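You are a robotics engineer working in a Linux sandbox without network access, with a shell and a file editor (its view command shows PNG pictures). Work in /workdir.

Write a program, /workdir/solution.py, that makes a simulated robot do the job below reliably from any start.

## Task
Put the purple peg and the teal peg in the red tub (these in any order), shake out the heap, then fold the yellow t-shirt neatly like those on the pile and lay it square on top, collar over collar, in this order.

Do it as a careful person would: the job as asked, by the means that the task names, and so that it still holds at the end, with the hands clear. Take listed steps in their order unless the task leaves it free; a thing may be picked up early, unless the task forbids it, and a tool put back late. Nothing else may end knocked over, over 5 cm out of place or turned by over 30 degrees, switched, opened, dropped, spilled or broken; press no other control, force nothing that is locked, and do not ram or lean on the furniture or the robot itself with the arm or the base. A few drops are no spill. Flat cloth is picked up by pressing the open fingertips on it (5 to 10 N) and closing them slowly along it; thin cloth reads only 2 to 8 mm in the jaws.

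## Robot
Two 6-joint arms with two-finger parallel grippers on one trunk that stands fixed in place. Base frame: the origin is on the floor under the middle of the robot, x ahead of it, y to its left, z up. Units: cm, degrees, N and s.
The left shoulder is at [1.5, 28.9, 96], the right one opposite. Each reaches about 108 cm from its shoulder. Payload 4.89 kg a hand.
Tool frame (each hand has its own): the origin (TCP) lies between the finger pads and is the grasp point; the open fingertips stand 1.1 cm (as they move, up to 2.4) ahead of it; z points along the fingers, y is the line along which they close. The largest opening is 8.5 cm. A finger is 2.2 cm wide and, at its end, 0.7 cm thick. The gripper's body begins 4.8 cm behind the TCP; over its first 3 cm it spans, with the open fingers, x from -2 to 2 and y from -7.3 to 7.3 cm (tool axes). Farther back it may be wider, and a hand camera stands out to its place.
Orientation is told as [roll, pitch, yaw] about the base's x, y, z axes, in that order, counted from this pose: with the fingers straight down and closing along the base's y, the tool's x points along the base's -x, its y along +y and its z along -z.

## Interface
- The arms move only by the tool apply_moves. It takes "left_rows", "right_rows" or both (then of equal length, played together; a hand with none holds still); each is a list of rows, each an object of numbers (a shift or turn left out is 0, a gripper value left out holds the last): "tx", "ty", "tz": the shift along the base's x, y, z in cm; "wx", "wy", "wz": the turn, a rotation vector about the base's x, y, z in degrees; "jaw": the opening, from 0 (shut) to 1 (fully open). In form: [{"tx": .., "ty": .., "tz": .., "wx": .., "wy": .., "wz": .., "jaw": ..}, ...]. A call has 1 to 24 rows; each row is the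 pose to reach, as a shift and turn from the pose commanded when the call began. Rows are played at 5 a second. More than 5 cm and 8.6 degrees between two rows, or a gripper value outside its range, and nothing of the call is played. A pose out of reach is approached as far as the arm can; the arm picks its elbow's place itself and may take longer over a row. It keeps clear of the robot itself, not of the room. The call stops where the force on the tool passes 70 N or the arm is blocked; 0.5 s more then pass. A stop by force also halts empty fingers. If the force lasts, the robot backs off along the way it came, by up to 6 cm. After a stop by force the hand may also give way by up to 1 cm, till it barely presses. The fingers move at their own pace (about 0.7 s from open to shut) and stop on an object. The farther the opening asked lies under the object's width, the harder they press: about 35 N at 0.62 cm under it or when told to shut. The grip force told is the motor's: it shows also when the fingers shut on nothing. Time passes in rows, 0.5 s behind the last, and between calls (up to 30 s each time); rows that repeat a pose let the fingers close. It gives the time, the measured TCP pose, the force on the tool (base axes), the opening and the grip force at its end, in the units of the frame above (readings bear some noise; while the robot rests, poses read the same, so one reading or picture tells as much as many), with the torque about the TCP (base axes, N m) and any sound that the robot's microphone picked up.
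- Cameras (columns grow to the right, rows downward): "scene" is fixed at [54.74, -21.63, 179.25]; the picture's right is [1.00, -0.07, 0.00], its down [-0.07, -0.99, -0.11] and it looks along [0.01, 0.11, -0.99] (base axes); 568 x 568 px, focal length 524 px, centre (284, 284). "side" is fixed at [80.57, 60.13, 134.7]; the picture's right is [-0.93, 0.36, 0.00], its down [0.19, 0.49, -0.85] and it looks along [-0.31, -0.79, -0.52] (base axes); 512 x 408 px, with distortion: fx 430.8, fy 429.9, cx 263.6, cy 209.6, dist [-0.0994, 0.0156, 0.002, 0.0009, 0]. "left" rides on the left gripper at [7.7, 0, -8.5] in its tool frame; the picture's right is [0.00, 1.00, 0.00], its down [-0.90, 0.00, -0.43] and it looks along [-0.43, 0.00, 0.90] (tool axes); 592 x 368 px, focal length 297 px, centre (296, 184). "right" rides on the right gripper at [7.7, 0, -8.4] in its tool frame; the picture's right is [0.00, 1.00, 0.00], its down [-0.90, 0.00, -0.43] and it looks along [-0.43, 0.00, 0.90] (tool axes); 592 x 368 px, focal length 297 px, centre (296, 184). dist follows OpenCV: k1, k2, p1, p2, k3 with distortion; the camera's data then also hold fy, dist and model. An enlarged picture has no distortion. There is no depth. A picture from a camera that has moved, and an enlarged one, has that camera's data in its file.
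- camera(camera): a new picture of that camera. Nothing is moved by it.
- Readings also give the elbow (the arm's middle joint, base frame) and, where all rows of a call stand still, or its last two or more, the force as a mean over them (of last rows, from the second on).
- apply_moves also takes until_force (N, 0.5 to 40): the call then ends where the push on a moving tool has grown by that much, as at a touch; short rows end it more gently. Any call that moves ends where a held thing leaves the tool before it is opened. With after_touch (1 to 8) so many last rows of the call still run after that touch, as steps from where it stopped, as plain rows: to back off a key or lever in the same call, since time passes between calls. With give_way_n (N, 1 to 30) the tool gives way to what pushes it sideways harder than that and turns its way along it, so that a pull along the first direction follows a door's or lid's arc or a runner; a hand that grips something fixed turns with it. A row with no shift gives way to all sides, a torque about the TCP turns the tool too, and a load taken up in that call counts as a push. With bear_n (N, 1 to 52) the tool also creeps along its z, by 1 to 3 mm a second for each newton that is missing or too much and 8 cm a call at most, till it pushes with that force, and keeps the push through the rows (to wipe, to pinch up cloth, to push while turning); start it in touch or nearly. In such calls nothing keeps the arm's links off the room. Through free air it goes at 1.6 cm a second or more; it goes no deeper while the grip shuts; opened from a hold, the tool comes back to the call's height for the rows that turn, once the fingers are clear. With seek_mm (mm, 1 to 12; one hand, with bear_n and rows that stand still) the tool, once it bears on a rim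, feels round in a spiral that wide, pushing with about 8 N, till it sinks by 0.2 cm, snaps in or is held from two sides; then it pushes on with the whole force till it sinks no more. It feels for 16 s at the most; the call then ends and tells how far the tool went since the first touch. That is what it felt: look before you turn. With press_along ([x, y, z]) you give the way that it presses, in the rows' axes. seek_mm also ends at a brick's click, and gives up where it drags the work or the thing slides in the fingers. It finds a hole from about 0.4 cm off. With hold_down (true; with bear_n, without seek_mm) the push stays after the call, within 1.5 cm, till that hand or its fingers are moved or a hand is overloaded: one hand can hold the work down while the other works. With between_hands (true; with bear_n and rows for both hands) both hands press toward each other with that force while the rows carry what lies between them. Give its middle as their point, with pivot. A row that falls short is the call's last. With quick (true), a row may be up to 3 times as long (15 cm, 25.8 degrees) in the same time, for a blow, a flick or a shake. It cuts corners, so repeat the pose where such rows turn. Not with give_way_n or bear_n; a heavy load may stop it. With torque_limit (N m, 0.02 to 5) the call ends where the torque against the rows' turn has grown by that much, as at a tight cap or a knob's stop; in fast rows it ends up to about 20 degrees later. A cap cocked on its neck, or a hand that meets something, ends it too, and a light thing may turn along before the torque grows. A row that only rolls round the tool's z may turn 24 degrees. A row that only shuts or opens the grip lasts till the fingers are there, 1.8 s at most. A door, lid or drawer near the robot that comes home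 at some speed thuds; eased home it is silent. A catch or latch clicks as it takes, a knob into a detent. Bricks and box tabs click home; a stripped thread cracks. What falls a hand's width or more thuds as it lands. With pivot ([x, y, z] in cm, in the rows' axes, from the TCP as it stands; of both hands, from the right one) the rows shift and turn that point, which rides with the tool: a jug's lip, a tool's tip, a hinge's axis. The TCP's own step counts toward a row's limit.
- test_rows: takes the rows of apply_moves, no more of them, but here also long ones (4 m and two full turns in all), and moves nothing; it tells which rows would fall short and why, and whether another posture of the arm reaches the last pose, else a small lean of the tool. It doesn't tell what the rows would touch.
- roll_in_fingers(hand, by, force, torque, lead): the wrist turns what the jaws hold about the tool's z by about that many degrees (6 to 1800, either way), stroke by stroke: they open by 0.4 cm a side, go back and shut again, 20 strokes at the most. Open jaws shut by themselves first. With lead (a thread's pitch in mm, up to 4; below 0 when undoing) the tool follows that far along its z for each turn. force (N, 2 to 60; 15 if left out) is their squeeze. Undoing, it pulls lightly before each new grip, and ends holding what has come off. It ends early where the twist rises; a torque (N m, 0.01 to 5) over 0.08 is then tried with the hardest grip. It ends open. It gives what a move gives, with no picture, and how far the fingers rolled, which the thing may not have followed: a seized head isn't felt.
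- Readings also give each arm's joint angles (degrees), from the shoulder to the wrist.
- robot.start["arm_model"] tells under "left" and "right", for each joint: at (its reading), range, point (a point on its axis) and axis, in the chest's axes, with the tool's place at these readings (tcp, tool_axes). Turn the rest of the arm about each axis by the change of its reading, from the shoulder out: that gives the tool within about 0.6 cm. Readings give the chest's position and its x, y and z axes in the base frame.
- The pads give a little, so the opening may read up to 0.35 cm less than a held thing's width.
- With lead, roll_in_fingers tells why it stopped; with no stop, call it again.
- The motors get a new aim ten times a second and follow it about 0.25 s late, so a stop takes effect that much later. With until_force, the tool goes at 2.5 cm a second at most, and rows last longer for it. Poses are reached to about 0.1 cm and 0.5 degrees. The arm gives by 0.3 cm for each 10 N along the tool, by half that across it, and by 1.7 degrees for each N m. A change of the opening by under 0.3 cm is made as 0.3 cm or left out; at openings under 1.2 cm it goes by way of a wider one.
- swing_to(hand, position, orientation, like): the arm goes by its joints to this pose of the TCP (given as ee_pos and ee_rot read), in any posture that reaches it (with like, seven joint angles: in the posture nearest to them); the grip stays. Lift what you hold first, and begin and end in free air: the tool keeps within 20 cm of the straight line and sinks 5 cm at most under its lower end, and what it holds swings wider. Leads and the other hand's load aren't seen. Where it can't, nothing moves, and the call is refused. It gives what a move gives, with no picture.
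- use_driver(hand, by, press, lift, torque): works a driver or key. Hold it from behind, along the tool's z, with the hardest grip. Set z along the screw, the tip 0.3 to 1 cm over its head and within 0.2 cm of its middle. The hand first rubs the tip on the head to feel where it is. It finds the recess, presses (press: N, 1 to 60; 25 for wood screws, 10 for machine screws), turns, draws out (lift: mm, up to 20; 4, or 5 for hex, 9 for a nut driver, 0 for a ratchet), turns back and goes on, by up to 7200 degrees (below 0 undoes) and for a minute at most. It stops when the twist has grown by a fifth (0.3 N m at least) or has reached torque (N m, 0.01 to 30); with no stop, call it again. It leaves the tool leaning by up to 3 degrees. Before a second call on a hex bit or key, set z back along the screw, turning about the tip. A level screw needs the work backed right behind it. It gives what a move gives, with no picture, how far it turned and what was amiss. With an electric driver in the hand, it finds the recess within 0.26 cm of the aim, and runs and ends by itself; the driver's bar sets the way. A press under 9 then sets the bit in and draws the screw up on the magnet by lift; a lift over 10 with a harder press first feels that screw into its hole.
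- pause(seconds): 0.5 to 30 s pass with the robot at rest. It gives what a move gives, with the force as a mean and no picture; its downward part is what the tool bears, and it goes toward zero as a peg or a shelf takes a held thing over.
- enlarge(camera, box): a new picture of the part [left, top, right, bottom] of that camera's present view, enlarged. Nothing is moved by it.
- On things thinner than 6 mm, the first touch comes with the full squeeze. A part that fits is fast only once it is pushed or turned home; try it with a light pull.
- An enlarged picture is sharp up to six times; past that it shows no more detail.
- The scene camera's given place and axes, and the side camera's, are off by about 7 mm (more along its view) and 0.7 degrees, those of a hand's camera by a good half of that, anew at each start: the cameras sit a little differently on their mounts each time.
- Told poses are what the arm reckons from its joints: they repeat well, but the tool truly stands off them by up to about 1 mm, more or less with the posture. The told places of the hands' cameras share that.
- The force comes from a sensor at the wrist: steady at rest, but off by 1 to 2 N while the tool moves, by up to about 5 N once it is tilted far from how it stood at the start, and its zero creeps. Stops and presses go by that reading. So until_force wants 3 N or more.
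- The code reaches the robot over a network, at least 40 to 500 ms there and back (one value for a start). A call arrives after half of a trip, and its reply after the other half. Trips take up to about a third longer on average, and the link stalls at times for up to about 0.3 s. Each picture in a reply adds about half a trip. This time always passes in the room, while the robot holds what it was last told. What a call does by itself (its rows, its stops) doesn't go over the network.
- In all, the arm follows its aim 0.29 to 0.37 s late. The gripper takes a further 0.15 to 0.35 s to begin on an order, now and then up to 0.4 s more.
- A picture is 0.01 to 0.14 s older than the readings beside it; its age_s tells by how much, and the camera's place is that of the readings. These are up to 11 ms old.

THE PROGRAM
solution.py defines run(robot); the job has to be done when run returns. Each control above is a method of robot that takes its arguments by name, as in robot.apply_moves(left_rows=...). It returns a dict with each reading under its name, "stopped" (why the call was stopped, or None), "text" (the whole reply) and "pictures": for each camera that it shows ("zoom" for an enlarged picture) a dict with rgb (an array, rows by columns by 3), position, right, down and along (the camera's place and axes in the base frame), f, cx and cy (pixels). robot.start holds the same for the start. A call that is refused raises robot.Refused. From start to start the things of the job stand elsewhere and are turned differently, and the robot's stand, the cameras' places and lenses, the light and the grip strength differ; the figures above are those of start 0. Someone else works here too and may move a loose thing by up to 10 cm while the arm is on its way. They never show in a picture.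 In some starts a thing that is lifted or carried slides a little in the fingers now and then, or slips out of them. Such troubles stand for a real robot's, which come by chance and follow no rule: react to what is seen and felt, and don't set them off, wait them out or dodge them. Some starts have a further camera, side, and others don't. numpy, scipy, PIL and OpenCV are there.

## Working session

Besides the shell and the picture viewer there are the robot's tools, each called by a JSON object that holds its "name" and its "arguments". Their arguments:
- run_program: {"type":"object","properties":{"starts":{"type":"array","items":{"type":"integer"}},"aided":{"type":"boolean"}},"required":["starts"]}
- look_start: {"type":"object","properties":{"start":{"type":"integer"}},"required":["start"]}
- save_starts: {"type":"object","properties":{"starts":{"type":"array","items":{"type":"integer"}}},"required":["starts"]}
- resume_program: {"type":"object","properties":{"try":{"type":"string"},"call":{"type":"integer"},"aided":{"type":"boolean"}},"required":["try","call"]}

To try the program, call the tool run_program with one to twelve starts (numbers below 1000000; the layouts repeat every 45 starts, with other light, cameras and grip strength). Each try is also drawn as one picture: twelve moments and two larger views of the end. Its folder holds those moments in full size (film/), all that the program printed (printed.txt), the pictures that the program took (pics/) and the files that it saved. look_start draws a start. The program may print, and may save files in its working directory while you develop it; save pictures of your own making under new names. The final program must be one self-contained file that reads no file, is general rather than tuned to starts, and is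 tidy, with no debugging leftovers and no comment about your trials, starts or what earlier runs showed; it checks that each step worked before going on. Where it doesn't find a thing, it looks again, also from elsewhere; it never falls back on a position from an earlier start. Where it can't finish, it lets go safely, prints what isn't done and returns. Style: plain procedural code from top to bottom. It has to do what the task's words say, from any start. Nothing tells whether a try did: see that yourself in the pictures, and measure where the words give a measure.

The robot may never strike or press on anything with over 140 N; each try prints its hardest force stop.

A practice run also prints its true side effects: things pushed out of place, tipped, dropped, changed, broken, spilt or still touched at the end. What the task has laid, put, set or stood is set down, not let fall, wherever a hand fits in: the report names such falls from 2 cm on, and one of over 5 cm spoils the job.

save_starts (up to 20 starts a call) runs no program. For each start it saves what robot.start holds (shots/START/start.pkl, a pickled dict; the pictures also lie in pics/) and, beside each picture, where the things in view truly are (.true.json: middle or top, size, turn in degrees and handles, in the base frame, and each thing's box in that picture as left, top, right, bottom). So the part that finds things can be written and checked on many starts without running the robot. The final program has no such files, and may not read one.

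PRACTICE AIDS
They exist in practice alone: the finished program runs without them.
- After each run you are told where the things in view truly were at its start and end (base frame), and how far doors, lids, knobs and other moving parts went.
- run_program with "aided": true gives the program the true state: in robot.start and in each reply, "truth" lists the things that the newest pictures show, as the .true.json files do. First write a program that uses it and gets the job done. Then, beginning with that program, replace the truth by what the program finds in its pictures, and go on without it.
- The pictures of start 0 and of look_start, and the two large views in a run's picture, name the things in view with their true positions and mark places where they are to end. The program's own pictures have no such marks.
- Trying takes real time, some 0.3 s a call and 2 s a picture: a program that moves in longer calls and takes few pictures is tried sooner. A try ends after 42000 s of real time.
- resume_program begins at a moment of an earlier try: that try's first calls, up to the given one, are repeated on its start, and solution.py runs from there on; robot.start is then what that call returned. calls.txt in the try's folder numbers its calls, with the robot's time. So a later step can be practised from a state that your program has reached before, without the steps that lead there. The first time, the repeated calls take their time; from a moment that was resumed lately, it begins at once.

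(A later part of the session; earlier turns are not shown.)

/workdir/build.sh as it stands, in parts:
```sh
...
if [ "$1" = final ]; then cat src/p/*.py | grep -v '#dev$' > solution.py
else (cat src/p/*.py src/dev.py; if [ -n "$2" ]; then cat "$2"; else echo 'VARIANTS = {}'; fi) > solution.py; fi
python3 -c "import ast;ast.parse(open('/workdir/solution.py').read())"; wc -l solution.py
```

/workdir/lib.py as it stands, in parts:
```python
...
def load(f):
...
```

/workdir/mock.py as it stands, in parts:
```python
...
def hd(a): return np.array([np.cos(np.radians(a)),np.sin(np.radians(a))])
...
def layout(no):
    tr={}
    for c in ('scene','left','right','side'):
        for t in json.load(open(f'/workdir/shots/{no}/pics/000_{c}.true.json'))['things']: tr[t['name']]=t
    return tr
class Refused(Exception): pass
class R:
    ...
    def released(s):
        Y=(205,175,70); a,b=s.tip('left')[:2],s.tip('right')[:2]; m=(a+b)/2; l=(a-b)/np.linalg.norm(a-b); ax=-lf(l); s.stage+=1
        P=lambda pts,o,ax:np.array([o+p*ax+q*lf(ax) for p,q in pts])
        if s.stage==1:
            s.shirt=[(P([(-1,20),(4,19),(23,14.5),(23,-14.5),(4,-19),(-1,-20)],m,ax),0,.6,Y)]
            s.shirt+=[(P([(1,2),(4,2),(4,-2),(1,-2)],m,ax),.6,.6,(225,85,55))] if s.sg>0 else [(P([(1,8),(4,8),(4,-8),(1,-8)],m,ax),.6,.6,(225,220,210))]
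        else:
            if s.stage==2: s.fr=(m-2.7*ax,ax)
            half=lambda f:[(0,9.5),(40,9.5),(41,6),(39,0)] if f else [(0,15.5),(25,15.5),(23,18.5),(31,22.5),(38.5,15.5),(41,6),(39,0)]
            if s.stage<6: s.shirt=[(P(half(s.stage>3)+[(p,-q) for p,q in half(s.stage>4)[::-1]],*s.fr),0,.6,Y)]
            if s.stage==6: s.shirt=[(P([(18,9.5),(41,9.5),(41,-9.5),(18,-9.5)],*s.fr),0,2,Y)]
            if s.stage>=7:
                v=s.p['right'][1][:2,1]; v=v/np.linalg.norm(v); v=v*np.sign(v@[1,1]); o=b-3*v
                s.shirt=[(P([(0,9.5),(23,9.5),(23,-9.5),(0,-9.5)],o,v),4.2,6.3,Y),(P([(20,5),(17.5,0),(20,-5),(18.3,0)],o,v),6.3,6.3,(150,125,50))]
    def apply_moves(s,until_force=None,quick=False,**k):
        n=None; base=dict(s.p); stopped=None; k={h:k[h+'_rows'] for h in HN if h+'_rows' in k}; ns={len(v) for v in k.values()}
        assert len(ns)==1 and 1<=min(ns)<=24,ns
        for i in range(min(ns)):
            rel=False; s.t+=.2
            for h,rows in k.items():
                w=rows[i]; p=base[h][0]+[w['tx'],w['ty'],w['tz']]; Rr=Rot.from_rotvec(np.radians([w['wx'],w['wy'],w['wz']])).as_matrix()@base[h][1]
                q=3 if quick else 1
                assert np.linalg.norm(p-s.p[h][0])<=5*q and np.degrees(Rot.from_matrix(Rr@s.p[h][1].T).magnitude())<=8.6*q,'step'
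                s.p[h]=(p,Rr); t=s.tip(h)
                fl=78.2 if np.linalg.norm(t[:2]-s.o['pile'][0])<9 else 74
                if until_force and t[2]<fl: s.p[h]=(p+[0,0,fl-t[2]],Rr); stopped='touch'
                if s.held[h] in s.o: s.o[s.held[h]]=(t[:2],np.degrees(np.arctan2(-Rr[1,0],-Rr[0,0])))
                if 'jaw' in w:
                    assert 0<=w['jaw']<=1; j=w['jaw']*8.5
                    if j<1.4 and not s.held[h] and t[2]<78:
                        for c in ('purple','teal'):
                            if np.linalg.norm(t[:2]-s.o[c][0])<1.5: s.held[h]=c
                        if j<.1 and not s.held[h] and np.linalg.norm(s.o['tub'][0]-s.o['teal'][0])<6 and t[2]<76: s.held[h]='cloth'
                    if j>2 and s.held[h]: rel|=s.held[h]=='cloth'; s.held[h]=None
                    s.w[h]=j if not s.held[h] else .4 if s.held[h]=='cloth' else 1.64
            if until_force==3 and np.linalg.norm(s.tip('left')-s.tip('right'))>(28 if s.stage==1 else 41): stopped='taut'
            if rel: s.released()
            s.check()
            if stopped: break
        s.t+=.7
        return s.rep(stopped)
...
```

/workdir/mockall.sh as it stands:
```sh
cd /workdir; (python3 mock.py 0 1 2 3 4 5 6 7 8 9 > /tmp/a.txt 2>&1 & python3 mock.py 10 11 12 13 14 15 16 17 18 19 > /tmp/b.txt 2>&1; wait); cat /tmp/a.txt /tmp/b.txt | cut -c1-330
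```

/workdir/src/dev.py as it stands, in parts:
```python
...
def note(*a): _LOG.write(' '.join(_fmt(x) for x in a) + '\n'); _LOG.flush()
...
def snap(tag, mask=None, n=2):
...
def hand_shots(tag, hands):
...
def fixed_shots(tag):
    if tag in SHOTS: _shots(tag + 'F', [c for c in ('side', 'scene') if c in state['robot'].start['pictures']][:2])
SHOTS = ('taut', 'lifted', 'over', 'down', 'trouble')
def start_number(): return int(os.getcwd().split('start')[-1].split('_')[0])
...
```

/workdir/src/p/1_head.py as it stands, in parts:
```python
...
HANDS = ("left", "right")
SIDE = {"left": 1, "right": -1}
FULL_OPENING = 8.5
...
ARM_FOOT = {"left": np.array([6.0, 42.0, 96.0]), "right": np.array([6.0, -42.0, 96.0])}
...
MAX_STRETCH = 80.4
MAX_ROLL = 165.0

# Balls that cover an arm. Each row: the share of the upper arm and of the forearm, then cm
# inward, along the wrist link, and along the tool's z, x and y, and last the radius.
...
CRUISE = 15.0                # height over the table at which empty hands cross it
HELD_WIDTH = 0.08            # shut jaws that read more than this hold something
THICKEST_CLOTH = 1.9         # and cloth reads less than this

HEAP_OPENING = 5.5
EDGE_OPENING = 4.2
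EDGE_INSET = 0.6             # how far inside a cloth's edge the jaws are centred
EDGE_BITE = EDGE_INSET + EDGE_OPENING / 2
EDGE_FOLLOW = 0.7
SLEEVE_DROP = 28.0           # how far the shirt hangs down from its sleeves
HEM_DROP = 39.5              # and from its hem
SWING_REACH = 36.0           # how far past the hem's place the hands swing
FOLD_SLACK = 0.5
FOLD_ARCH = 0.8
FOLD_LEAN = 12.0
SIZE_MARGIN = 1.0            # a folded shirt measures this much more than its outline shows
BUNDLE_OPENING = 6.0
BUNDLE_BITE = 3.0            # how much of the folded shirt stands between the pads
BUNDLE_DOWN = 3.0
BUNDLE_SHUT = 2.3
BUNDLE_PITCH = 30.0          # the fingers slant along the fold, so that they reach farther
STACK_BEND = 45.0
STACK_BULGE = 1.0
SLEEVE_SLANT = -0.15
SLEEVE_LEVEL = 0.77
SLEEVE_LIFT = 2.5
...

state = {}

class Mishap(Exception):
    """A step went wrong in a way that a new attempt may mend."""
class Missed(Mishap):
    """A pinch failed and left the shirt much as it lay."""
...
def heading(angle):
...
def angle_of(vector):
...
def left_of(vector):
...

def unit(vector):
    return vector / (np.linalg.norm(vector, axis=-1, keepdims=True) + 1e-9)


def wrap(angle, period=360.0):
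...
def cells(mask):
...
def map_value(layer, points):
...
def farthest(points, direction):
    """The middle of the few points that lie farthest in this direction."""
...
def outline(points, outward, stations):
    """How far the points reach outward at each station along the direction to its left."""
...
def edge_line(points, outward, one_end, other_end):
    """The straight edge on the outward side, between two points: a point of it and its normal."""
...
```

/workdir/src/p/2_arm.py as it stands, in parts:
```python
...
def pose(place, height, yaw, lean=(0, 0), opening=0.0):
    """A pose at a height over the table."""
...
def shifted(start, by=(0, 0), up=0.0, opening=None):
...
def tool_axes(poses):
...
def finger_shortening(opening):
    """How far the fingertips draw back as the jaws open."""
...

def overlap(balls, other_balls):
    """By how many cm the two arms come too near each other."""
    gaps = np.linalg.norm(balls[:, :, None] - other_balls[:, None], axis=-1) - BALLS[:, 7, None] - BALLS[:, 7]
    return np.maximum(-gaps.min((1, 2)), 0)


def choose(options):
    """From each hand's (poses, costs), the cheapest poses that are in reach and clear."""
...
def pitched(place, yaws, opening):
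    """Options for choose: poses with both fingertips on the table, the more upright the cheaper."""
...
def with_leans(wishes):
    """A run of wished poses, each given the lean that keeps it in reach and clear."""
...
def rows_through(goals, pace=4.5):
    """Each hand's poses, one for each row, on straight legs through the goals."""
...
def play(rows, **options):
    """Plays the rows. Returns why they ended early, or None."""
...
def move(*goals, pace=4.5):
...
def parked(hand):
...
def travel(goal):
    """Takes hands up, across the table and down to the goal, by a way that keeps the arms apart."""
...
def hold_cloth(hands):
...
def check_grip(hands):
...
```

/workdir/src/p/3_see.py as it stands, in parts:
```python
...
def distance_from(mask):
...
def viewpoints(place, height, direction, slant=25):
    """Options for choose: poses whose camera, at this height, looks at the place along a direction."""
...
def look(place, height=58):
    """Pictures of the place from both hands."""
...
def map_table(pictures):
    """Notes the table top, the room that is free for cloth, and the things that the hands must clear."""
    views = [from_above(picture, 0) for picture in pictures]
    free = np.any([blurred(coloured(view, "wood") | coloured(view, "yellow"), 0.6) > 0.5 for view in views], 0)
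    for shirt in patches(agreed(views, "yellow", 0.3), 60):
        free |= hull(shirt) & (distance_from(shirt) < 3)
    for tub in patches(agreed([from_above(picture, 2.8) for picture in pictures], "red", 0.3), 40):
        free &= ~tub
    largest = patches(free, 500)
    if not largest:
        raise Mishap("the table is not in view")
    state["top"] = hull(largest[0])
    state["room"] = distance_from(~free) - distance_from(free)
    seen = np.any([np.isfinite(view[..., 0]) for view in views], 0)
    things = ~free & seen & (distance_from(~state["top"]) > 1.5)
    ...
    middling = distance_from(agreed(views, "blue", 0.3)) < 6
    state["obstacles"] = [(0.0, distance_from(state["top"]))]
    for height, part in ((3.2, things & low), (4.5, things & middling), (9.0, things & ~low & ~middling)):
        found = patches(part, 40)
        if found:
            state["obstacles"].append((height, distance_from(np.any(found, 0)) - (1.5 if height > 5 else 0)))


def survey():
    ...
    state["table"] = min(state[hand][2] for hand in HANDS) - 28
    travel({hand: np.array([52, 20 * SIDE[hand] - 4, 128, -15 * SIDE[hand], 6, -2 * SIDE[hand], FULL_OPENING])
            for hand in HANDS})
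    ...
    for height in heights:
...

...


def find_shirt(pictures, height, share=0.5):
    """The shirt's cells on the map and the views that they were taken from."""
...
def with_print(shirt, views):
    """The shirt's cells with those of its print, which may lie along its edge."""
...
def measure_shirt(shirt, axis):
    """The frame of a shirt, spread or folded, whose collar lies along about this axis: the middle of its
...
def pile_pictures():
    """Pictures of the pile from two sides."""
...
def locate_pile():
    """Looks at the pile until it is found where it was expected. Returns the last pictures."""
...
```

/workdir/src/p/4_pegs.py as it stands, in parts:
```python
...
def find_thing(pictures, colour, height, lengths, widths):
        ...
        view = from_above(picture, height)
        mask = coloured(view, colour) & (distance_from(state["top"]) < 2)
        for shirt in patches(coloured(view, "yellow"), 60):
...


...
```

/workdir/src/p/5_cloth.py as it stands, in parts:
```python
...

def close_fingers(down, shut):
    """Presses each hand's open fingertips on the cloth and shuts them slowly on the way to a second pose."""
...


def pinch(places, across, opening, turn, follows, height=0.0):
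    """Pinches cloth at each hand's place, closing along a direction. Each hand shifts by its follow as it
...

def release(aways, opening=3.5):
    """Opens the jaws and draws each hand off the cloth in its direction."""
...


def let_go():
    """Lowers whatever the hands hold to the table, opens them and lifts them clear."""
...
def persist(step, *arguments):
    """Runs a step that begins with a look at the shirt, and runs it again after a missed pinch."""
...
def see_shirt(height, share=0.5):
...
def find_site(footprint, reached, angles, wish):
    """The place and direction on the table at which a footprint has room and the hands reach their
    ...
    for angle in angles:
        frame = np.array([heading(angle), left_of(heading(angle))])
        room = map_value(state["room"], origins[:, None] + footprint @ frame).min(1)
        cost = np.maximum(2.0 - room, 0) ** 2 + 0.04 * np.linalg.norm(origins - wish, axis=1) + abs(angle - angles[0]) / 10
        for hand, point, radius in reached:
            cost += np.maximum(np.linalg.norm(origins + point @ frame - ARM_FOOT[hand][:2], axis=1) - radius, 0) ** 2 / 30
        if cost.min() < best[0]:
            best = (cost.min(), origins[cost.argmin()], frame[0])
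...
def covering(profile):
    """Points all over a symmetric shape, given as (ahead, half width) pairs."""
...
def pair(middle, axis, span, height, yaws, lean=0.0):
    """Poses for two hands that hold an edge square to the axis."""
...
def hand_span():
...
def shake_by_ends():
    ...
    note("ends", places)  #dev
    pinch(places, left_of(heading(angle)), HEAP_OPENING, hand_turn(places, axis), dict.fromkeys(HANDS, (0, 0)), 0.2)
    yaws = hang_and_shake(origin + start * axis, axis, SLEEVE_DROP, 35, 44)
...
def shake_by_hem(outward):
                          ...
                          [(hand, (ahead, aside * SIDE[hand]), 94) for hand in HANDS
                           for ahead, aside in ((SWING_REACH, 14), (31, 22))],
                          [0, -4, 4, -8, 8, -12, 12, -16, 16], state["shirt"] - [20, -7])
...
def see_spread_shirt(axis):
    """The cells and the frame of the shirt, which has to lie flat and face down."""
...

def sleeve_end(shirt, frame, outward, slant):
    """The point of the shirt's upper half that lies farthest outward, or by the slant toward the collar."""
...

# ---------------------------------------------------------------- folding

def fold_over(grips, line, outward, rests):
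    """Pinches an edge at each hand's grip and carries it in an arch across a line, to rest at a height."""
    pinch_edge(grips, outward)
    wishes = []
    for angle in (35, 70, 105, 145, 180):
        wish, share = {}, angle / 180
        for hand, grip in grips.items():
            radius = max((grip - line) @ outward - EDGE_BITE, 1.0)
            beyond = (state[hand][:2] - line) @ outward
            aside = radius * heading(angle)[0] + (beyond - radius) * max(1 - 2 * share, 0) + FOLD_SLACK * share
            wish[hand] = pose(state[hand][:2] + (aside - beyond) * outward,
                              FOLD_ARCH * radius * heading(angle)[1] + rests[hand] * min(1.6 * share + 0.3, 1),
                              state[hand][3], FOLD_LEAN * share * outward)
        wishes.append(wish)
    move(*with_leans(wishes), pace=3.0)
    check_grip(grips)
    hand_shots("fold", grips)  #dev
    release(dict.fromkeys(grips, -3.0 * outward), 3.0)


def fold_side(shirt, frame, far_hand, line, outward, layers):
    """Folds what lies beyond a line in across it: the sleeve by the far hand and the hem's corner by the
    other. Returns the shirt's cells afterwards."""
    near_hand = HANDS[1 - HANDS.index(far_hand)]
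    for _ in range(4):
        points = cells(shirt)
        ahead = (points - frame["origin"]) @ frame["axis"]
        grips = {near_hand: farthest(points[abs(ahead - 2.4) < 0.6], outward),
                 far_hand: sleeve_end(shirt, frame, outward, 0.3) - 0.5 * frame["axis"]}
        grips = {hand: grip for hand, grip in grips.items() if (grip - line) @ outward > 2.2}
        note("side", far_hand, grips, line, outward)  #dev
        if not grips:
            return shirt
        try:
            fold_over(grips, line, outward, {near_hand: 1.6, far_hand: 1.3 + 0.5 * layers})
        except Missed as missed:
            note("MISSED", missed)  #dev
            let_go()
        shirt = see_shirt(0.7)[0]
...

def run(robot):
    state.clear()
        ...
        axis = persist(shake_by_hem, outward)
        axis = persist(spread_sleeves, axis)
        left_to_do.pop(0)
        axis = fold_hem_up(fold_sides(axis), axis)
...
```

```bash
cd /workdir; cp -r src/p /tmp/p_011; python3 - <<'E'
import re
def sub(path, old, new, count=1):
    s=open(path).read(); assert s.count(old)>=1,(path,old); open(path,'w').write(s.replace(old,new) if count==0 else s.replace(old,new,count))
h='src/p/1_head.py'; s=open(h).read()
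a=s.index('HEAP_OPENING = 5.5'); b=s.index('state = {}')
s=s[:a]+'''HEAP_OPENING = 5.5
EDGE_OPENING = 4.2
FOLD_OPENING = 5.0
EDGE_CLEARANCE = 1.5         # how far outside a cloth's edge the outer finger comes down
EDGE_BITE = EDGE_OPENING - EDGE_CLEARANCE
EDGE_FOLLOW = 0.7
SLEEVE_DROP = 28.0           # how far the shirt hangs down from its sleeves
HEM_DROP = 39.5              # and from its hem
SWING_REACH = 36.0           # how far past the hem's place the hands swing
FOLD_SLACK = 0.5
FOLD_ARCH = 0.8
FOLD_LEAN = 12.0
SIZE_MARGIN = 1.0            # a folded shirt measures this much more than its outline shows
HALF_SHIFT = 0.8
FLIP_DRAG = 3.0
FLIP_LEAN = 15.0
CORNER_TWIST = 0.0
DRAG_LIFT = 3.5
DRAG_SPREAD = 8.0            # the mean distance of a folded shirt's friction from its middle

'''+s[b:]
s=s.replace('MAX_ROLL = 165.0\n','MAX_ROLL = 165.0\nMAX_REACH = 105.5            # of the fingertips, near the table\n')
s=s.replace('''def unit(vector):''','''def axes_of(axis):
    """The rows that turn (ahead, to the left) along this axis into x and y."""
    return np.array([axis, left_of(axis)])


def unit(vector):''')
open(h,'w').write(s)

p='src/p/2_arm.py'
sub(p,'''def overlap(balls''','''def within_reach(hand, places, radius=MAX_REACH):
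    """The places, drawn toward the arm's foot where they lie too far from it."""
    offsets = places - ARM_FOOT[hand][:2]
    return ARM_FOOT[hand][:2] + offsets * np.minimum(radius / np.linalg.norm(offsets, axis=-1, keepdims=True), 1)


def overlap(balls''')

p='src/p/3_see.py'
sub(p,'''    state["obstacles"] = [(0.0, distance_from(state["top"]))]
''','''    state["obstacles"] = [(0.0, distance_from(state["top"]))]
    state["elbow room"] = np.full(free.shape, 99.0)
''')
sub(p,'''            state["obstacles"].append((height, distance_from(np.any(found, 0)) - (1.5 if height > 5 else 0)))
''','''            distances = distance_from(np.any(found, 0))
            if height > 5:
                distances = state["elbow room"] = distances - RIM_OVERHANG
            state["obstacles"].append((height, distances))
''')
sub(h,'HELD_WIDTH = 0.08','RIM_OVERHANG = 2.5           # how far the rim of a tall thing may stand out over its foot\nHELD_WIDTH = 0.08')
sub(p,'np.array([52, 20 * SIDE[hand] - 4, 128, -15 * SIDE[hand], 6, -2 * SIDE[hand], FULL_OPENING])','np.array([46, 20 * SIDE[hand] - 4, 128, -15 * SIDE[hand], 5, -2 * SIDE[hand], FULL_OPENING])')
sub('src/p/4_pegs.py','(distance_from(state["top"]) < 2)','(distance_from(state["top"]) < lengths[0] / 2)')

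p='src/p/5_cloth.py'; s=open(p).read()
a=s.index('def close_fingers'); b=s.index('def release(')
s=s[:a]+'''def pinch(places, across, opening, turn, follows, height, steps):
    """Presses each hand's open fingertips on the cloth at its place and shuts them along a direction, in so
    many steps. Each hand shifts by its follow as it shuts, and it can turn on by turn afterwards."""
    square = wrap(angle_of(across) - 90, 180)
    yaws = [yaw + twist for yaw in (square, square - 180, square + 180) if abs(yaw) < 125 and abs(yaw + turn) < 150
            for twist in (0, -10, 10, -20, 20)]
    poses = choose({hand: pitched(place, yaws or [square], opening) for hand, place in places.items()})
    down, rows = {}, {}
    for hand in poses:
        down[hand], shut = shifted(poses[hand], up=height), shifted(poses[hand], follows[hand], height, 0.0)
        down[hand][:3] += finger_shortening(opening) * tool_axes(down[hand][None])[0, :, 2]
        rows[hand] = np.vstack([np.linspace(down[hand], shifted(shut, opening=1.4), steps + 1)[1:], shut])
    travel({hand: shifted(down[hand], up=2.4) for hand in down})
    if play(rows_through([down], 0.9)) or any(state["reply"][hand + "_contact_force"][2] > 28 for hand in down):
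        raise Missed("the fingers came down on something")
    if play(rows) or not hold_cloth(down):
        raise Missed("the fingers caught no cloth")
    hand_shots("pinch", down)  #dev


def pinch_edge(grips, across, turn=0.0, opening=EDGE_OPENING, height=0.0):
    """Pinches the shirt's edge at each hand's grip. The outer finger sweeps the edge toward the inner one."""
    inward = {hand: across * np.sign((state["shirt"] - grips[hand]) @ across) for hand in grips}
    pinch({hand: grips[hand] + (opening / 2 - EDGE_CLEARANCE) * inward[hand] for hand in grips}, across, opening, turn,
          {hand: EDGE_FOLLOW * opening / 2 * inward[hand] for hand in grips}, height, 4)


'''+s[b:]
s=s.replace('dict.fromkeys(HANDS, (0, 0)), 0.2)','dict.fromkeys(HANDS, (0, 0)), 0.2, 0)')
s=s.replace('''        frame = np.array([heading(angle), left_of(heading(angle))])
''','''        frame = axes_of(heading(angle))
''')
s=s.replace('''            cost += np.maximum(np.linalg.norm(origins + point @ frame - ARM_FOOT[hand][:2], axis=1) - radius, 0) ** 2 / 30
''','''            places = origins + point @ frame
            cost += np.maximum(np.linalg.norm(places - ARM_FOOT[hand][:2], axis=1) - radius, 0) ** 2 / 30
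            cost += np.maximum(ELBOW_ROOM - map_value(state["elbow room"], places), 0) ** 2 / 8
''')
s=s.replace('''for ahead, aside in ((SWING_REACH, 14), (31, 22))],''','''for ahead, aside in ((SWING_REACH, 14), (31, 20), (3, 15.5))],''')
a=s.index('def sleeve_end('); b=s.index('def run(robot)')
s=s[:a]+'''# ---------------------------------------------------------------- folding

def fold_over(grips, line, outward, rests):
    """Pinches an edge at each hand's grip and carries it in an arch across a line, to rest at a height."""
    pinch_edge(grips, outward)
    carry_over(grips, line, outward, rests)


def carry_over(grips, line, outward, rests):
    wishes = []
    for angle in (35, 70, 105, 145, 180):
        wish, share = {}, angle / 180
        for hand, grip in grips.items():
            radius = max((grip - line) @ outward - EDGE_BITE, 1.0)
            beyond = (state[hand][:2] - line) @ outward
            aside = radius * heading(angle)[0] + (beyond - radius) * max(1 - 2 * share, 0) + FOLD_SLACK * share
            wish[hand] = pose(within_reach(hand, state[hand][:2] + (aside - beyond) * outward),
                              FOLD_ARCH * radius * heading(angle)[1] + rests[hand] * min(1.6 * share + 0.3, 1),
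                              state[hand][3], FOLD_LEAN * share * outward)
        wishes.append(wish)
    move(*with_leans(wishes), pace=3.0)
    check_grip(grips)
    hand_shots("fold", grips)  #dev
    release(dict.fromkeys(grips, -3.0 * outward), 3.0)


def side_grips(shirt, frame, far_hand, outward):
    """Where to take a side of the shirt: its sleeve by the far hand, and by the other hand as near to the
    hem as there is room."""
    points = cells(shirt)
    ahead = (points - frame["origin"]) @ frame["axis"]
    for station in np.arange(2.4, 14):
        low = farthest(points[abs(ahead - station) < 0.6], outward)
        if map_value(state["elbow room"], low) > ELBOW_ROOM - 1:
            break
    sleeve = farthest(points[ahead > frame["length"] / 2], unit(outward + 0.3 * frame["axis"])) - 0.5 * frame["axis"]
    return {hand: sleeve if hand == far_hand else low for hand in HANDS}


def fold_side(shirt, frame, far_hand, line, outward, layers):
    """Folds what lies beyond a line in across it. Returns the shirt's cells afterwards."""
    for _ in range(4):
        grips = side_grips(shirt, frame, far_hand, outward)
        grips = {hand: grip for hand, grip in grips.items() if (grip - line) @ outward > 2.2}
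        note("side", far_hand, grips, line, outward)  #dev
        if not grips:
            return shirt
        try:
            fold_over(grips, line, outward, {hand: 1.3 + 0.5 * layers if hand == far_hand else 1.6 for hand in grips})
        except Missed as missed:
            note("MISSED", missed)  #dev
            let_go()
        shirt = see_shirt(0.7)[0]
        snap("side", shirt)  #dev
    raise Mishap("a side of the shirt would not fold in")


def fold_sides(axis):
    """Folds both sides in, to the width of the pile."""
    shirt, frame = see_spread_shirt(axis)
    width = state["pile"]["width"] + SIZE_MARGIN
    axis, left = frame["axis"], left_of(frame["axis"])
    shirt = fold_side(shirt, frame, "left", frame["origin"] + width / 2 * left, left, 1)
    edge, left = edge_line(cells(shirt), left, frame["origin"] + 3 * axis, frame["origin"] + (frame["length"] - 5) * axis)
    note("first edge", (edge - frame["origin"]) @ left_of(axis), angle_of(left), width)  #dev
    return fold_side(shirt, frame, "right", edge - width * left, -left, 2)


def end_grip(shirt, frame, side):
    """The point of a folded shirt's lower edge that lies just inside its left (1) or right (-1) corner."""
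    aside = side * (frame["width"] / 2 - 2.6)
    back = outline(cells(shirt) - frame["origin"], -frame["axis"], [-aside])[0]
    return frame["origin"] + np.array([-back, aside]) @ axes_of(frame["axis"])


def fold_hem_up(shirt, axis):
    """Folds the hem up toward the collar, to the length of the pile. If the collar lies too far off, the
    shirt is first drawn nearer."""
    for _ in range(3):
        strip = measure_shirt(shirt, axis)
        note("strip", strip)  #dev
        axis = strip["axis"]
        grips = {hand: end_grip(shirt, strip, SIDE[hand]) for hand in HANDS}
        half = strip["length"] - state["pile"]["length"] - SIZE_MARGIN + HALF_SHIFT
        try:
            pinch_edge(grips, axis)
        except Missed as missed:
            note("MISSED", missed)  #dev
            let_go()
            shirt = see_shirt(0.7)[0]
            continue
        nearer = max(np.linalg.norm(grips[hand] + (2 * half - EDGE_BITE) * axis - ARM_FOOT[hand][:2]) - 99 for hand in HANDS)
        note("nearer", nearer)  #dev
        if nearer > 2.5:
            move(*with_leans([{hand: shifted(state[hand], -back * axis, 6) for hand in HANDS} for back in (0, nearer - 2.2)]),
                 pace=2.5)
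            grips = {hand: grips[hand] - nearer * axis for hand in HANDS}
        line = (grips["left"] + grips["right"]) / 2 + half * axis
        carry_over(grips, line, -axis, dict.fromkeys(HANDS, 2.8))
        state["shirt"] = line + 11 * axis
        return axis
    raise Mishap("the hem would not fold up")


# ---------------------------------------------------------------- stacking

def see_folded(axis):
    """The cells and the frame of the folded shirt on the table."""
    shirt = with_print(*find_shirt(look(state["shirt"], 50), 1.2))
    folded = measure_shirt(shirt, axis)
    note("bundle", folded); snap("bundle", shirt)  #dev
    return shirt, folded


def turn_over(axis):
    """Lifts the folded shirt by the corners of its last fold and lays it down front up, turned so that one
    of these corners points toward the pile. Returns the new direction of the collar."""
    shirt, folded = see_folded(axis)
    axis, length = folded["axis"], folded["length"]
    edge, facing = find_site(covering([(-2, 10), (length + FLIP_DRAG, 10)]),
                             [("left", (3, -6.5), 91), ("right", (3, 6.5), 88), ("right", (length - 4, 6.5), 88)],
                             [125, 130, 135, 140, 145], state["pile"]["middle"] + [-18, 34])
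    turn = wrap(angle_of(-facing) - angle_of(axis))
    pinch_edge({hand: end_grip(shirt, folded, SIDE[hand]) for hand in HANDS}, axis, turn, FOLD_OPENING, 0.15)
    start, span = (state["left"][:2] + state["right"][:2]) / 2, hand_span() + 0.3
    yaws = {hand: state[hand][3] for hand in HANDS}
    wishes = [pair(start + ahead * axis, axis, span, height, yaws) for ahead, height in ((1, 7), (4, 17), (4, length + 4))]
    yaws = {hand: yaws[hand] + turn for hand in HANDS}
    wishes += [pair(edge + ahead * facing, -facing, span, height, yaws, -FLIP_LEAN)
               for ahead, height in ((length + FLIP_DRAG + 1, length + 4), (length / 2 + FLIP_DRAG + 1, length / 2 + 2.5),
                                     (FLIP_DRAG + 4, 4), (3, 1.6))]
    goals = with_leans(wishes)
    note("flip", turn, goals[3], goals[-1])  #dev
    move(*goals[:4], pace=3.0)
    check_grip(HANDS)
    fixed_shots("flip")  #dev
    move(*goals[4:], pace=2.2)
    check_grip(HANDS)
    release(dict.fromkeys(HANDS, -2.5 * facing), 3.5)
    state["shirt"] = edge + length / 2 * facing
    return facing


def drag_path(start, first, goal, last, trail):
    """A way for a pinched corner from start to goal along which the cloth, trailing behind it by a length,
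    swings from the first heading to the last. Returns its places and the cloth's heading at each."""
    ends = start - trail * first, goal - trail * last
    pulls = np.linalg.norm(goal - start) * np.linspace(0.1, 0.8, 12)
    share = np.linspace(0, 1, 49)[:, None]
    paths = []
    for out in pulls:
        for into in pulls:
            second, third = ends[0] + out * first, ends[1] - into * last
            near = (1 - share) ** 2 * ends[0] + 2 * share * (1 - share) * second + share ** 2 * third
            far = (1 - share) ** 2 * second + 2 * share * (1 - share) * third + share ** 2 * ends[1]
            paths.append(within_reach("right", near + share * (far - near) + trail * unit(far - near)))
    paths = np.array(paths)
    headings = np.tile(first, paths.shape[:2] + (1,))
    for step in range(1, len(share)):
        headings[:, step] = unit(paths[:, step] - paths[:, step - 1] + trail * headings[:, step - 1])
    slant = np.degrees(np.arccos(np.clip((unit(np.diff(paths, axis=1)) * headings[:, 1:]).sum(-1), -1, 1)))
    miss = np.degrees(np.linalg.norm(headings[:, -1] - last, axis=1))
    reach = np.linalg.norm(paths - ARM_FOOT["right"][:2], axis=-1).max(1)
    best = (miss ** 2 / 4 + (slant.max(1) / 15) ** 2 + slant[:, -8:].mean(1) / 10 + np.maximum(reach - 100, 0) / 5).argmin()
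    note("path miss", miss[best], "slant", slant[best].max(), slant[best, -1], "reach", reach[best])  #dev
    return paths[best, 2::2], np.degrees(np.unwrap(np.arctan2(headings[best, :, 1], headings[best, :, 0])))[2::2]


def draw_onto_pile(axis):
    """Pinches the right corner of the last fold and draws the shirt by it, flat, up onto the pile."""
    shirt, folded = see_folded(axis)
    axis, pile = folded["axis"], state["pile"]
    across = heading(angle_of(axis) + CORNER_TWIST)
    grip = farthest(cells(shirt), -across) if CORNER_TWIST else end_grip(shirt, folded, -1)
    travel({"left": parked("left")})
    travel(choose({"left": viewpoints(pile["middle"] + [0, 12], 55, -50, 40)}))  #dev
    pinch_edge({"right": grip}, across, wrap(angle_of(pile["axis"]) - angle_of(axis)), FOLD_OPENING, 0.15)
    held = state["right"]
    corner = axes_of(axis) @ (held[:2] + 0.5 * across - folded["middle"])
    goal = pile["middle"] + corner @ axes_of(pile["axis"])
    first, last = [unit(corner) @ axes_of(each) for each in (axis, pile["axis"])]
    trail = (corner @ corner + DRAG_SPREAD ** 2) / np.linalg.norm(corner)
    note("drag", corner, goal, trail)  #dev
    wishes = [{"right": shifted(held, up=1.5)}]
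    for place, angle in zip(*drag_path(held[:2], first, goal, last, trail)):
        outside = (abs(axes_of(pile["axis"]) @ (place - pile["middle"])) - [pile["length"] / 2, pile["width"] / 2]).max()
        height = min(np.interp(outside, (4, 13), (pile["height"] + DRAG_LIFT, 3)),
                     pile["height"] + 1.0 + 0.5 * np.linalg.norm(goal - place))
        wishes.append({"right": pose(place, height, held[3] + wrap(angle - angle_of(first)), -15 * heading(angle))})
    goals = with_leans(wishes)
    note("goals", goals[12], goals[18], goals[-1])  #dev
    for part in (goals[:13], goals[13:19], goals[19:]):
        move(*part, pace=3.0)
        check_grip(["right"])
        hand_shots("drag", HANDS)  #dev
    release({"right": 2.0 * last}, 4.0)


def see_stacked():
    pile = state["pile"]
    shirt = with_print(*find_shirt(pile_pictures(), pile["height"] + 1.2))
    laid = measure_shirt(shirt, pile["axis"])
    note("laid", laid, "off", axes_of(pile["axis"]) @ (laid["middle"] - pile["middle"])); snap("laid", shirt)  #dev
    return laid


def stack_shirt(axis):
    axis = persist(turn_over, axis)
    locate_pile()
    persist(draw_onto_pile, axis)
    laid = see_stacked()
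    pat_test(laid)  #dev


'''+s[b:]
s=s.replace('        axis = persist(spread_sleeves, axis)\n','')
open(p,'w').write(s)
sub(h,'HELD_WIDTH = 0.08','ELBOW_ROOM = 5.5             # and how far a pinching hand wants to be from that rim\nHELD_WIDTH = 0.08')
d=open('src/dev.py').read()
d=d.replace("SHOTS = ('taut', 'lifted', 'over', 'down', 'trouble')","""SHOTS = ('flip', 'drag', 'trouble')
PAT = False
def pat_test(laid):
    if not PAT: return
    top = state['pile']['height']; goals = []
    for a, b in ((2, 6.5), (2, 0), (2, -6.5), (9, 0)):
        place = within_reach('right', laid['origin'] + np.array([a, b]) @ axes_of(laid['axis']), 101)
        goals += [{'right': pose(place, top + h, angle_of(laid['axis']), opening=2.0)} for h in (6.5, 0.6, 6.5)]
    goals = with_leans(goals); travel(goals[0]); play(rows_through(goals[1:], 2.0)); see_stacked()""")
open('src/dev.py','w').write(d)
m=open('mock.py').read()
a=m.index("            if s.stage>=7:"); b=m.index("    def apply_moves")
m=m[:a]+'''            if s.stage==7: s.shirt=[(P([(-3,9.3),(19,9.3),(19,-9.3),(-3,-9.3)],m,-ax),0,2,Y)]
            if s.stage>=8:
                c,y=s.o['pile']; s.shirt=[(P([(-11,9.5),(11,9.5),(11,-9.5),(-11,-9.5)],c,hd(y+90)),4.2,6.3,Y)]
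'''+m[b:]
m=m.replace("tr[t['name']]=t\n    return tr","tr[t['name']]=t\n    return {**pickle.load(open('/workdir/layouts.pkl','rb'))[no],**tr}")
open('mock.py','w').write(m)
E
./build.sh dev; ./mockall.sh; grep -h '^path miss\|^nearer\|^TROUBLE' /tmp/mk/x_start{0,1,3,4,7,10,11,14,16,17}/log.txt
```

```text
1288 solution.py
start 0 sim 243 cpu 3.9 stage 8 {('turn_over', 6): [1.0, 0.0, 0.0]}
start 1 sim 245 cpu 3.9 stage 8 {('turn_over', 6): [1.3, 0.0, 0.0]}
start 2 sim 243 cpu 4.0 stage 8 {}
start 3 sim 243 cpu 4.0 stage 8 {('pinch', 1): [0.0, 1.2, 0.0], ('pinch', 3): [0.0, 1.0, 0.0]}
start 4 sim 252 cpu 3.9 stage 8 {}
start 5 sim 241 cpu 3.6 stage 8 {}
start 6 sim 240 cpu 3.6 stage 8 {}
start 7 sim 236 cpu 3.4 stage 8 {}
start 8 sim 242 cpu 3.5 stage 8 {}
start 9 sim 245 cpu 3.5 stage 8 {}
start 10 sim 252 cpu 4.0 stage 8 {}
start 11 sim 242 cpu 3.7 stage 8 {}
start 12 sim 244 cpu 3.7 stage 8 {}
start 13 sim 248 cpu 4.0 stage 8 {}
start 14 sim 242 cpu 3.7 stage 8 {}
start 15 sim 246 cpu 3.8 stage 8 {('feel', 0): [0.0, 0.0, 2.6]}
start 16 sim 248 cpu 3.8 stage 8 {}
start 17 sim 241 cpu 3.6 stage 8 {}
start 18 sim 244 cpu 3.7 stage 8 {}
start 19 sim 247 cpu 3.6 stage 8 {}
nearer -6.358
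path miss 0.6746 slant 31.28 18.1 reach 99.59
nearer -5.103
path miss 0.7857 slant 35.8 2.828 reach 100.4
nearer -2.05
path miss 7.439 slant 46.45 44.58 reach 105.5
nearer -5.154
path miss 0.9064 slant 33.66 33.27 reach 100.9
nearer -5.949
path miss 0.7276 slant 33.48 23.54 reach 96.47
nearer 1.516
path miss 2.811 slant 29.23 12.83 reach 105.5
nearer -3.924
path miss 15.81 slant 50.26 46.62 reach 105.5
nearer -9.022
path miss 2.546 slant 44.13 44.13 reach 105.5
nearer -2.768
path miss 0.5863 slant 26.85 8.522 reach 96.05
nearer -10.35
path miss 0.6297 slant 29.41 16.33 reach 95.35
```

```bash
cd /workdir; ls; ls src src/p; wc -l src/p/*; cat build.sh; cat src/dev.py
```

```text
build.sh
chain.py
col.py
fit2.py
fitcol.py
layouts.pkl
lib.py
mk.sh
mock.py
mock0.py
mockall.sh
mont.py
ortho.py
pics
runs
shots
solution.py
src
start0
tab.py
view.py
src:
dev.py
e1.py
e2.py
e3.py
e4.py
p
v11.py
v8.py
xlib.py

src/p:
1_head.py
2_arm.py
3_see.py
4_pegs.py
5_cloth.py
  153 src/p/1_head.py
  246 src/p/2_arm.py
  250 src/p/3_see.py
  116 src/p/4_pegs.py
  455 src/p/5_cloth.py
 1220 total
#!/bin/bash
# build.sh dev [variants.py] | final
cd /workdir
if [ "$1" = final ]; then cat src/p/*.py | grep -v '#dev$' > solution.py
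else (cat src/p/*.py src/dev.py; if [ -n "$2" ]; then cat "$2"; else echo 'VARIANTS = {}'; fi) > solution.py; fi
python3 -c "import ast;ast.parse(open('/workdir/solution.py').read())"; wc -l solution.py


# ---- development hooks
import os, time, pickle, sys
_LOG = open('log.txt', 'a'); _D = {'pics': [], 'n': 0, 't0': time.time(), 'truth': None}
np.set_printoptions(precision=1, suppress=True, linewidth=250)
def _fmt(x):
    if isinstance(x, dict): return '{' + ' '.join('%s:%s' % (k, _fmt(v)) for k, v in x.items() if k != 'cells') + '}'
    if isinstance(x, (list, tuple)): return '[' + ' '.join(_fmt(v) for v in x) + ']'
    if isinstance(x, (float, np.floating)): return '%.4g' % x
    if isinstance(x, np.ndarray) and x.shape == (2,) and abs(np.linalg.norm(x) - 1) < 1e-3: return '<%.1f>' % angle_of(x)
    return str(x)
def note(*a): _LOG.write(' '.join(_fmt(x) for x in a) + '\n'); _LOG.flush()
def _caller():
    f = sys._getframe(2); names = []
    while f and len(names) < 2:
        if f.f_code.co_name not in ('play', 'move', 'choose', 'with_leans', '<listcomp>', '<dictcomp>'): names.append(f.f_code.co_name)
        f = f.f_back
    return '<'.join(names)
def brief(r, n, options):
    extra = [l for l in r['text'].split('\n') if l and not l.startswith(('clock', 'left_', 'right_', 'chest')) and 'joints allow' not in l]
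    note('  .', _caller(), 'n%d' % n, options or '', 'clk', r['clock'], 'real %.0f' % (time.time() - _D['t0']),
         *['| %s F%s w%.2f' % (measured_pose(h, state[h][3])[:6], np.array(r[h + '_contact_force']), r[h + '_width']) for h in HANDS], r['stopped'] or '', extra or '')
def tight(options, balls, strains, best):
    o = overlap(*[balls[h][best[h]][None] for h in HANDS])[0]; s = [strains[h][best[h]] for h in HANDS]
    if o > 0.3 or max(s) > 0.3: note('  TIGHT', _caller(), 'overlap', o, 'strain', s, *[options[h][0][best[h]] for h in HANDS])
class _Spy:
    def __init__(s, robot): s.r = robot; s.Refused = robot.Refused
    def __getattr__(s, k): return getattr(s.r, k)
    def camera(s, camera):
        r = s.r.camera(camera=camera)
        if r.get('truth'): _D['truth'] = {**(_D['truth'] or {}), **{t['name']: t for t in r['truth']}}
        return r
def keep(cam, picture): _D['pics'] = _D['pics'][-3:] + [(cam, dict(picture), state['reply'].get(cam + '_width'))]
def snap(tag, mask=None, n=2):
    _D['n'] += 1; t = (_D['truth'] or {}).get('yellow t-shirt')
    if t and tag not in ('peg', 'tub', 'pegs', 'pile'): note('TRUTH', tag, {k: v for k, v in t.items() if k not in ('name', 'box', 'corners')})
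    pickle.dump({'pics': _D['pics'][-n:], 'truth': _D['truth'], 'mask': None if mask is None else np.packbits(mask), 'table': state['table'],
                 'hands': {h: state[h] for h in HANDS}, 'pile': {k: v for k, v in state.get('pile', {}).items() if k != 'cells'}}, open('%02d_%s.pkl' % (_D['n'], tag), 'wb'))
def _shots(tag, cams):
    _D['truth'] = {k: v for k, v in (_D['truth'] or {}).items() if k != 'yellow t-shirt'}
    for c in cams: keep(c, state['robot'].camera(camera=c)['pictures'][c])
    snap(tag, n=len(cams))
def hand_shots(tag, hands):
    if tag in SHOTS: _shots(tag + 'H', list(hands))
def fixed_shots(tag):
    if tag in SHOTS: _shots(tag + 'F', [c for c in ('side', 'scene') if c in state['robot'].start['pictures']][:2])
SHOTS = ('flip', 'drag', 'trouble')
PAT = False
def pat_test(laid):
    if not PAT: return
    top = state['pile']['height']; goals = []
    for a, b in ((2, 6.5), (2, 0), (2, -6.5), (9, 0)):
        place = within_reach('right', laid['origin'] + np.array([a, b]) @ axes_of(laid['axis']), 101)
        goals += [{'right': pose(place, top + h, angle_of(laid['axis']), opening=2.0)} for h in (6.5, 0.6, 6.5)]
    goals = with_leans(goals); travel(goals[0]); play(rows_through(goals[1:], 2.0)); see_stacked()
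def start_number(): return int(os.getcwd().split('start')[-1].split('_')[0])
def variant():
    state['robot'] = _Spy(state['robot'])
    v = VARIANTS.get(start_number(), {}); globals().update(v); note('variant', v)
_find_site = find_site
def find_site(footprint, reached, angles, wish):
    o, a = _find_site(footprint, reached, angles, wish); _D['n'] += 1
    im = np.dstack([np.clip(state['room'] * 20 + 128, 0, 255).astype('u1')] * 3); im[state['room'] < 0, 2] = 0
    for h, d in state['obstacles']: im[abs(d) < 0.3] = (255, 0, 255)
    for p in o + np.array(footprint) @ np.array([a, left_of(a)]): cv2.circle(im, tuple(int(v) for v in ((p - MAP_CORNER) / CELL)[::-1]), 2, (0, 0, 255), -1)
    cv2.imwrite('%02d_site.png' % _D['n'], np.rot90(im)); return o, a
```

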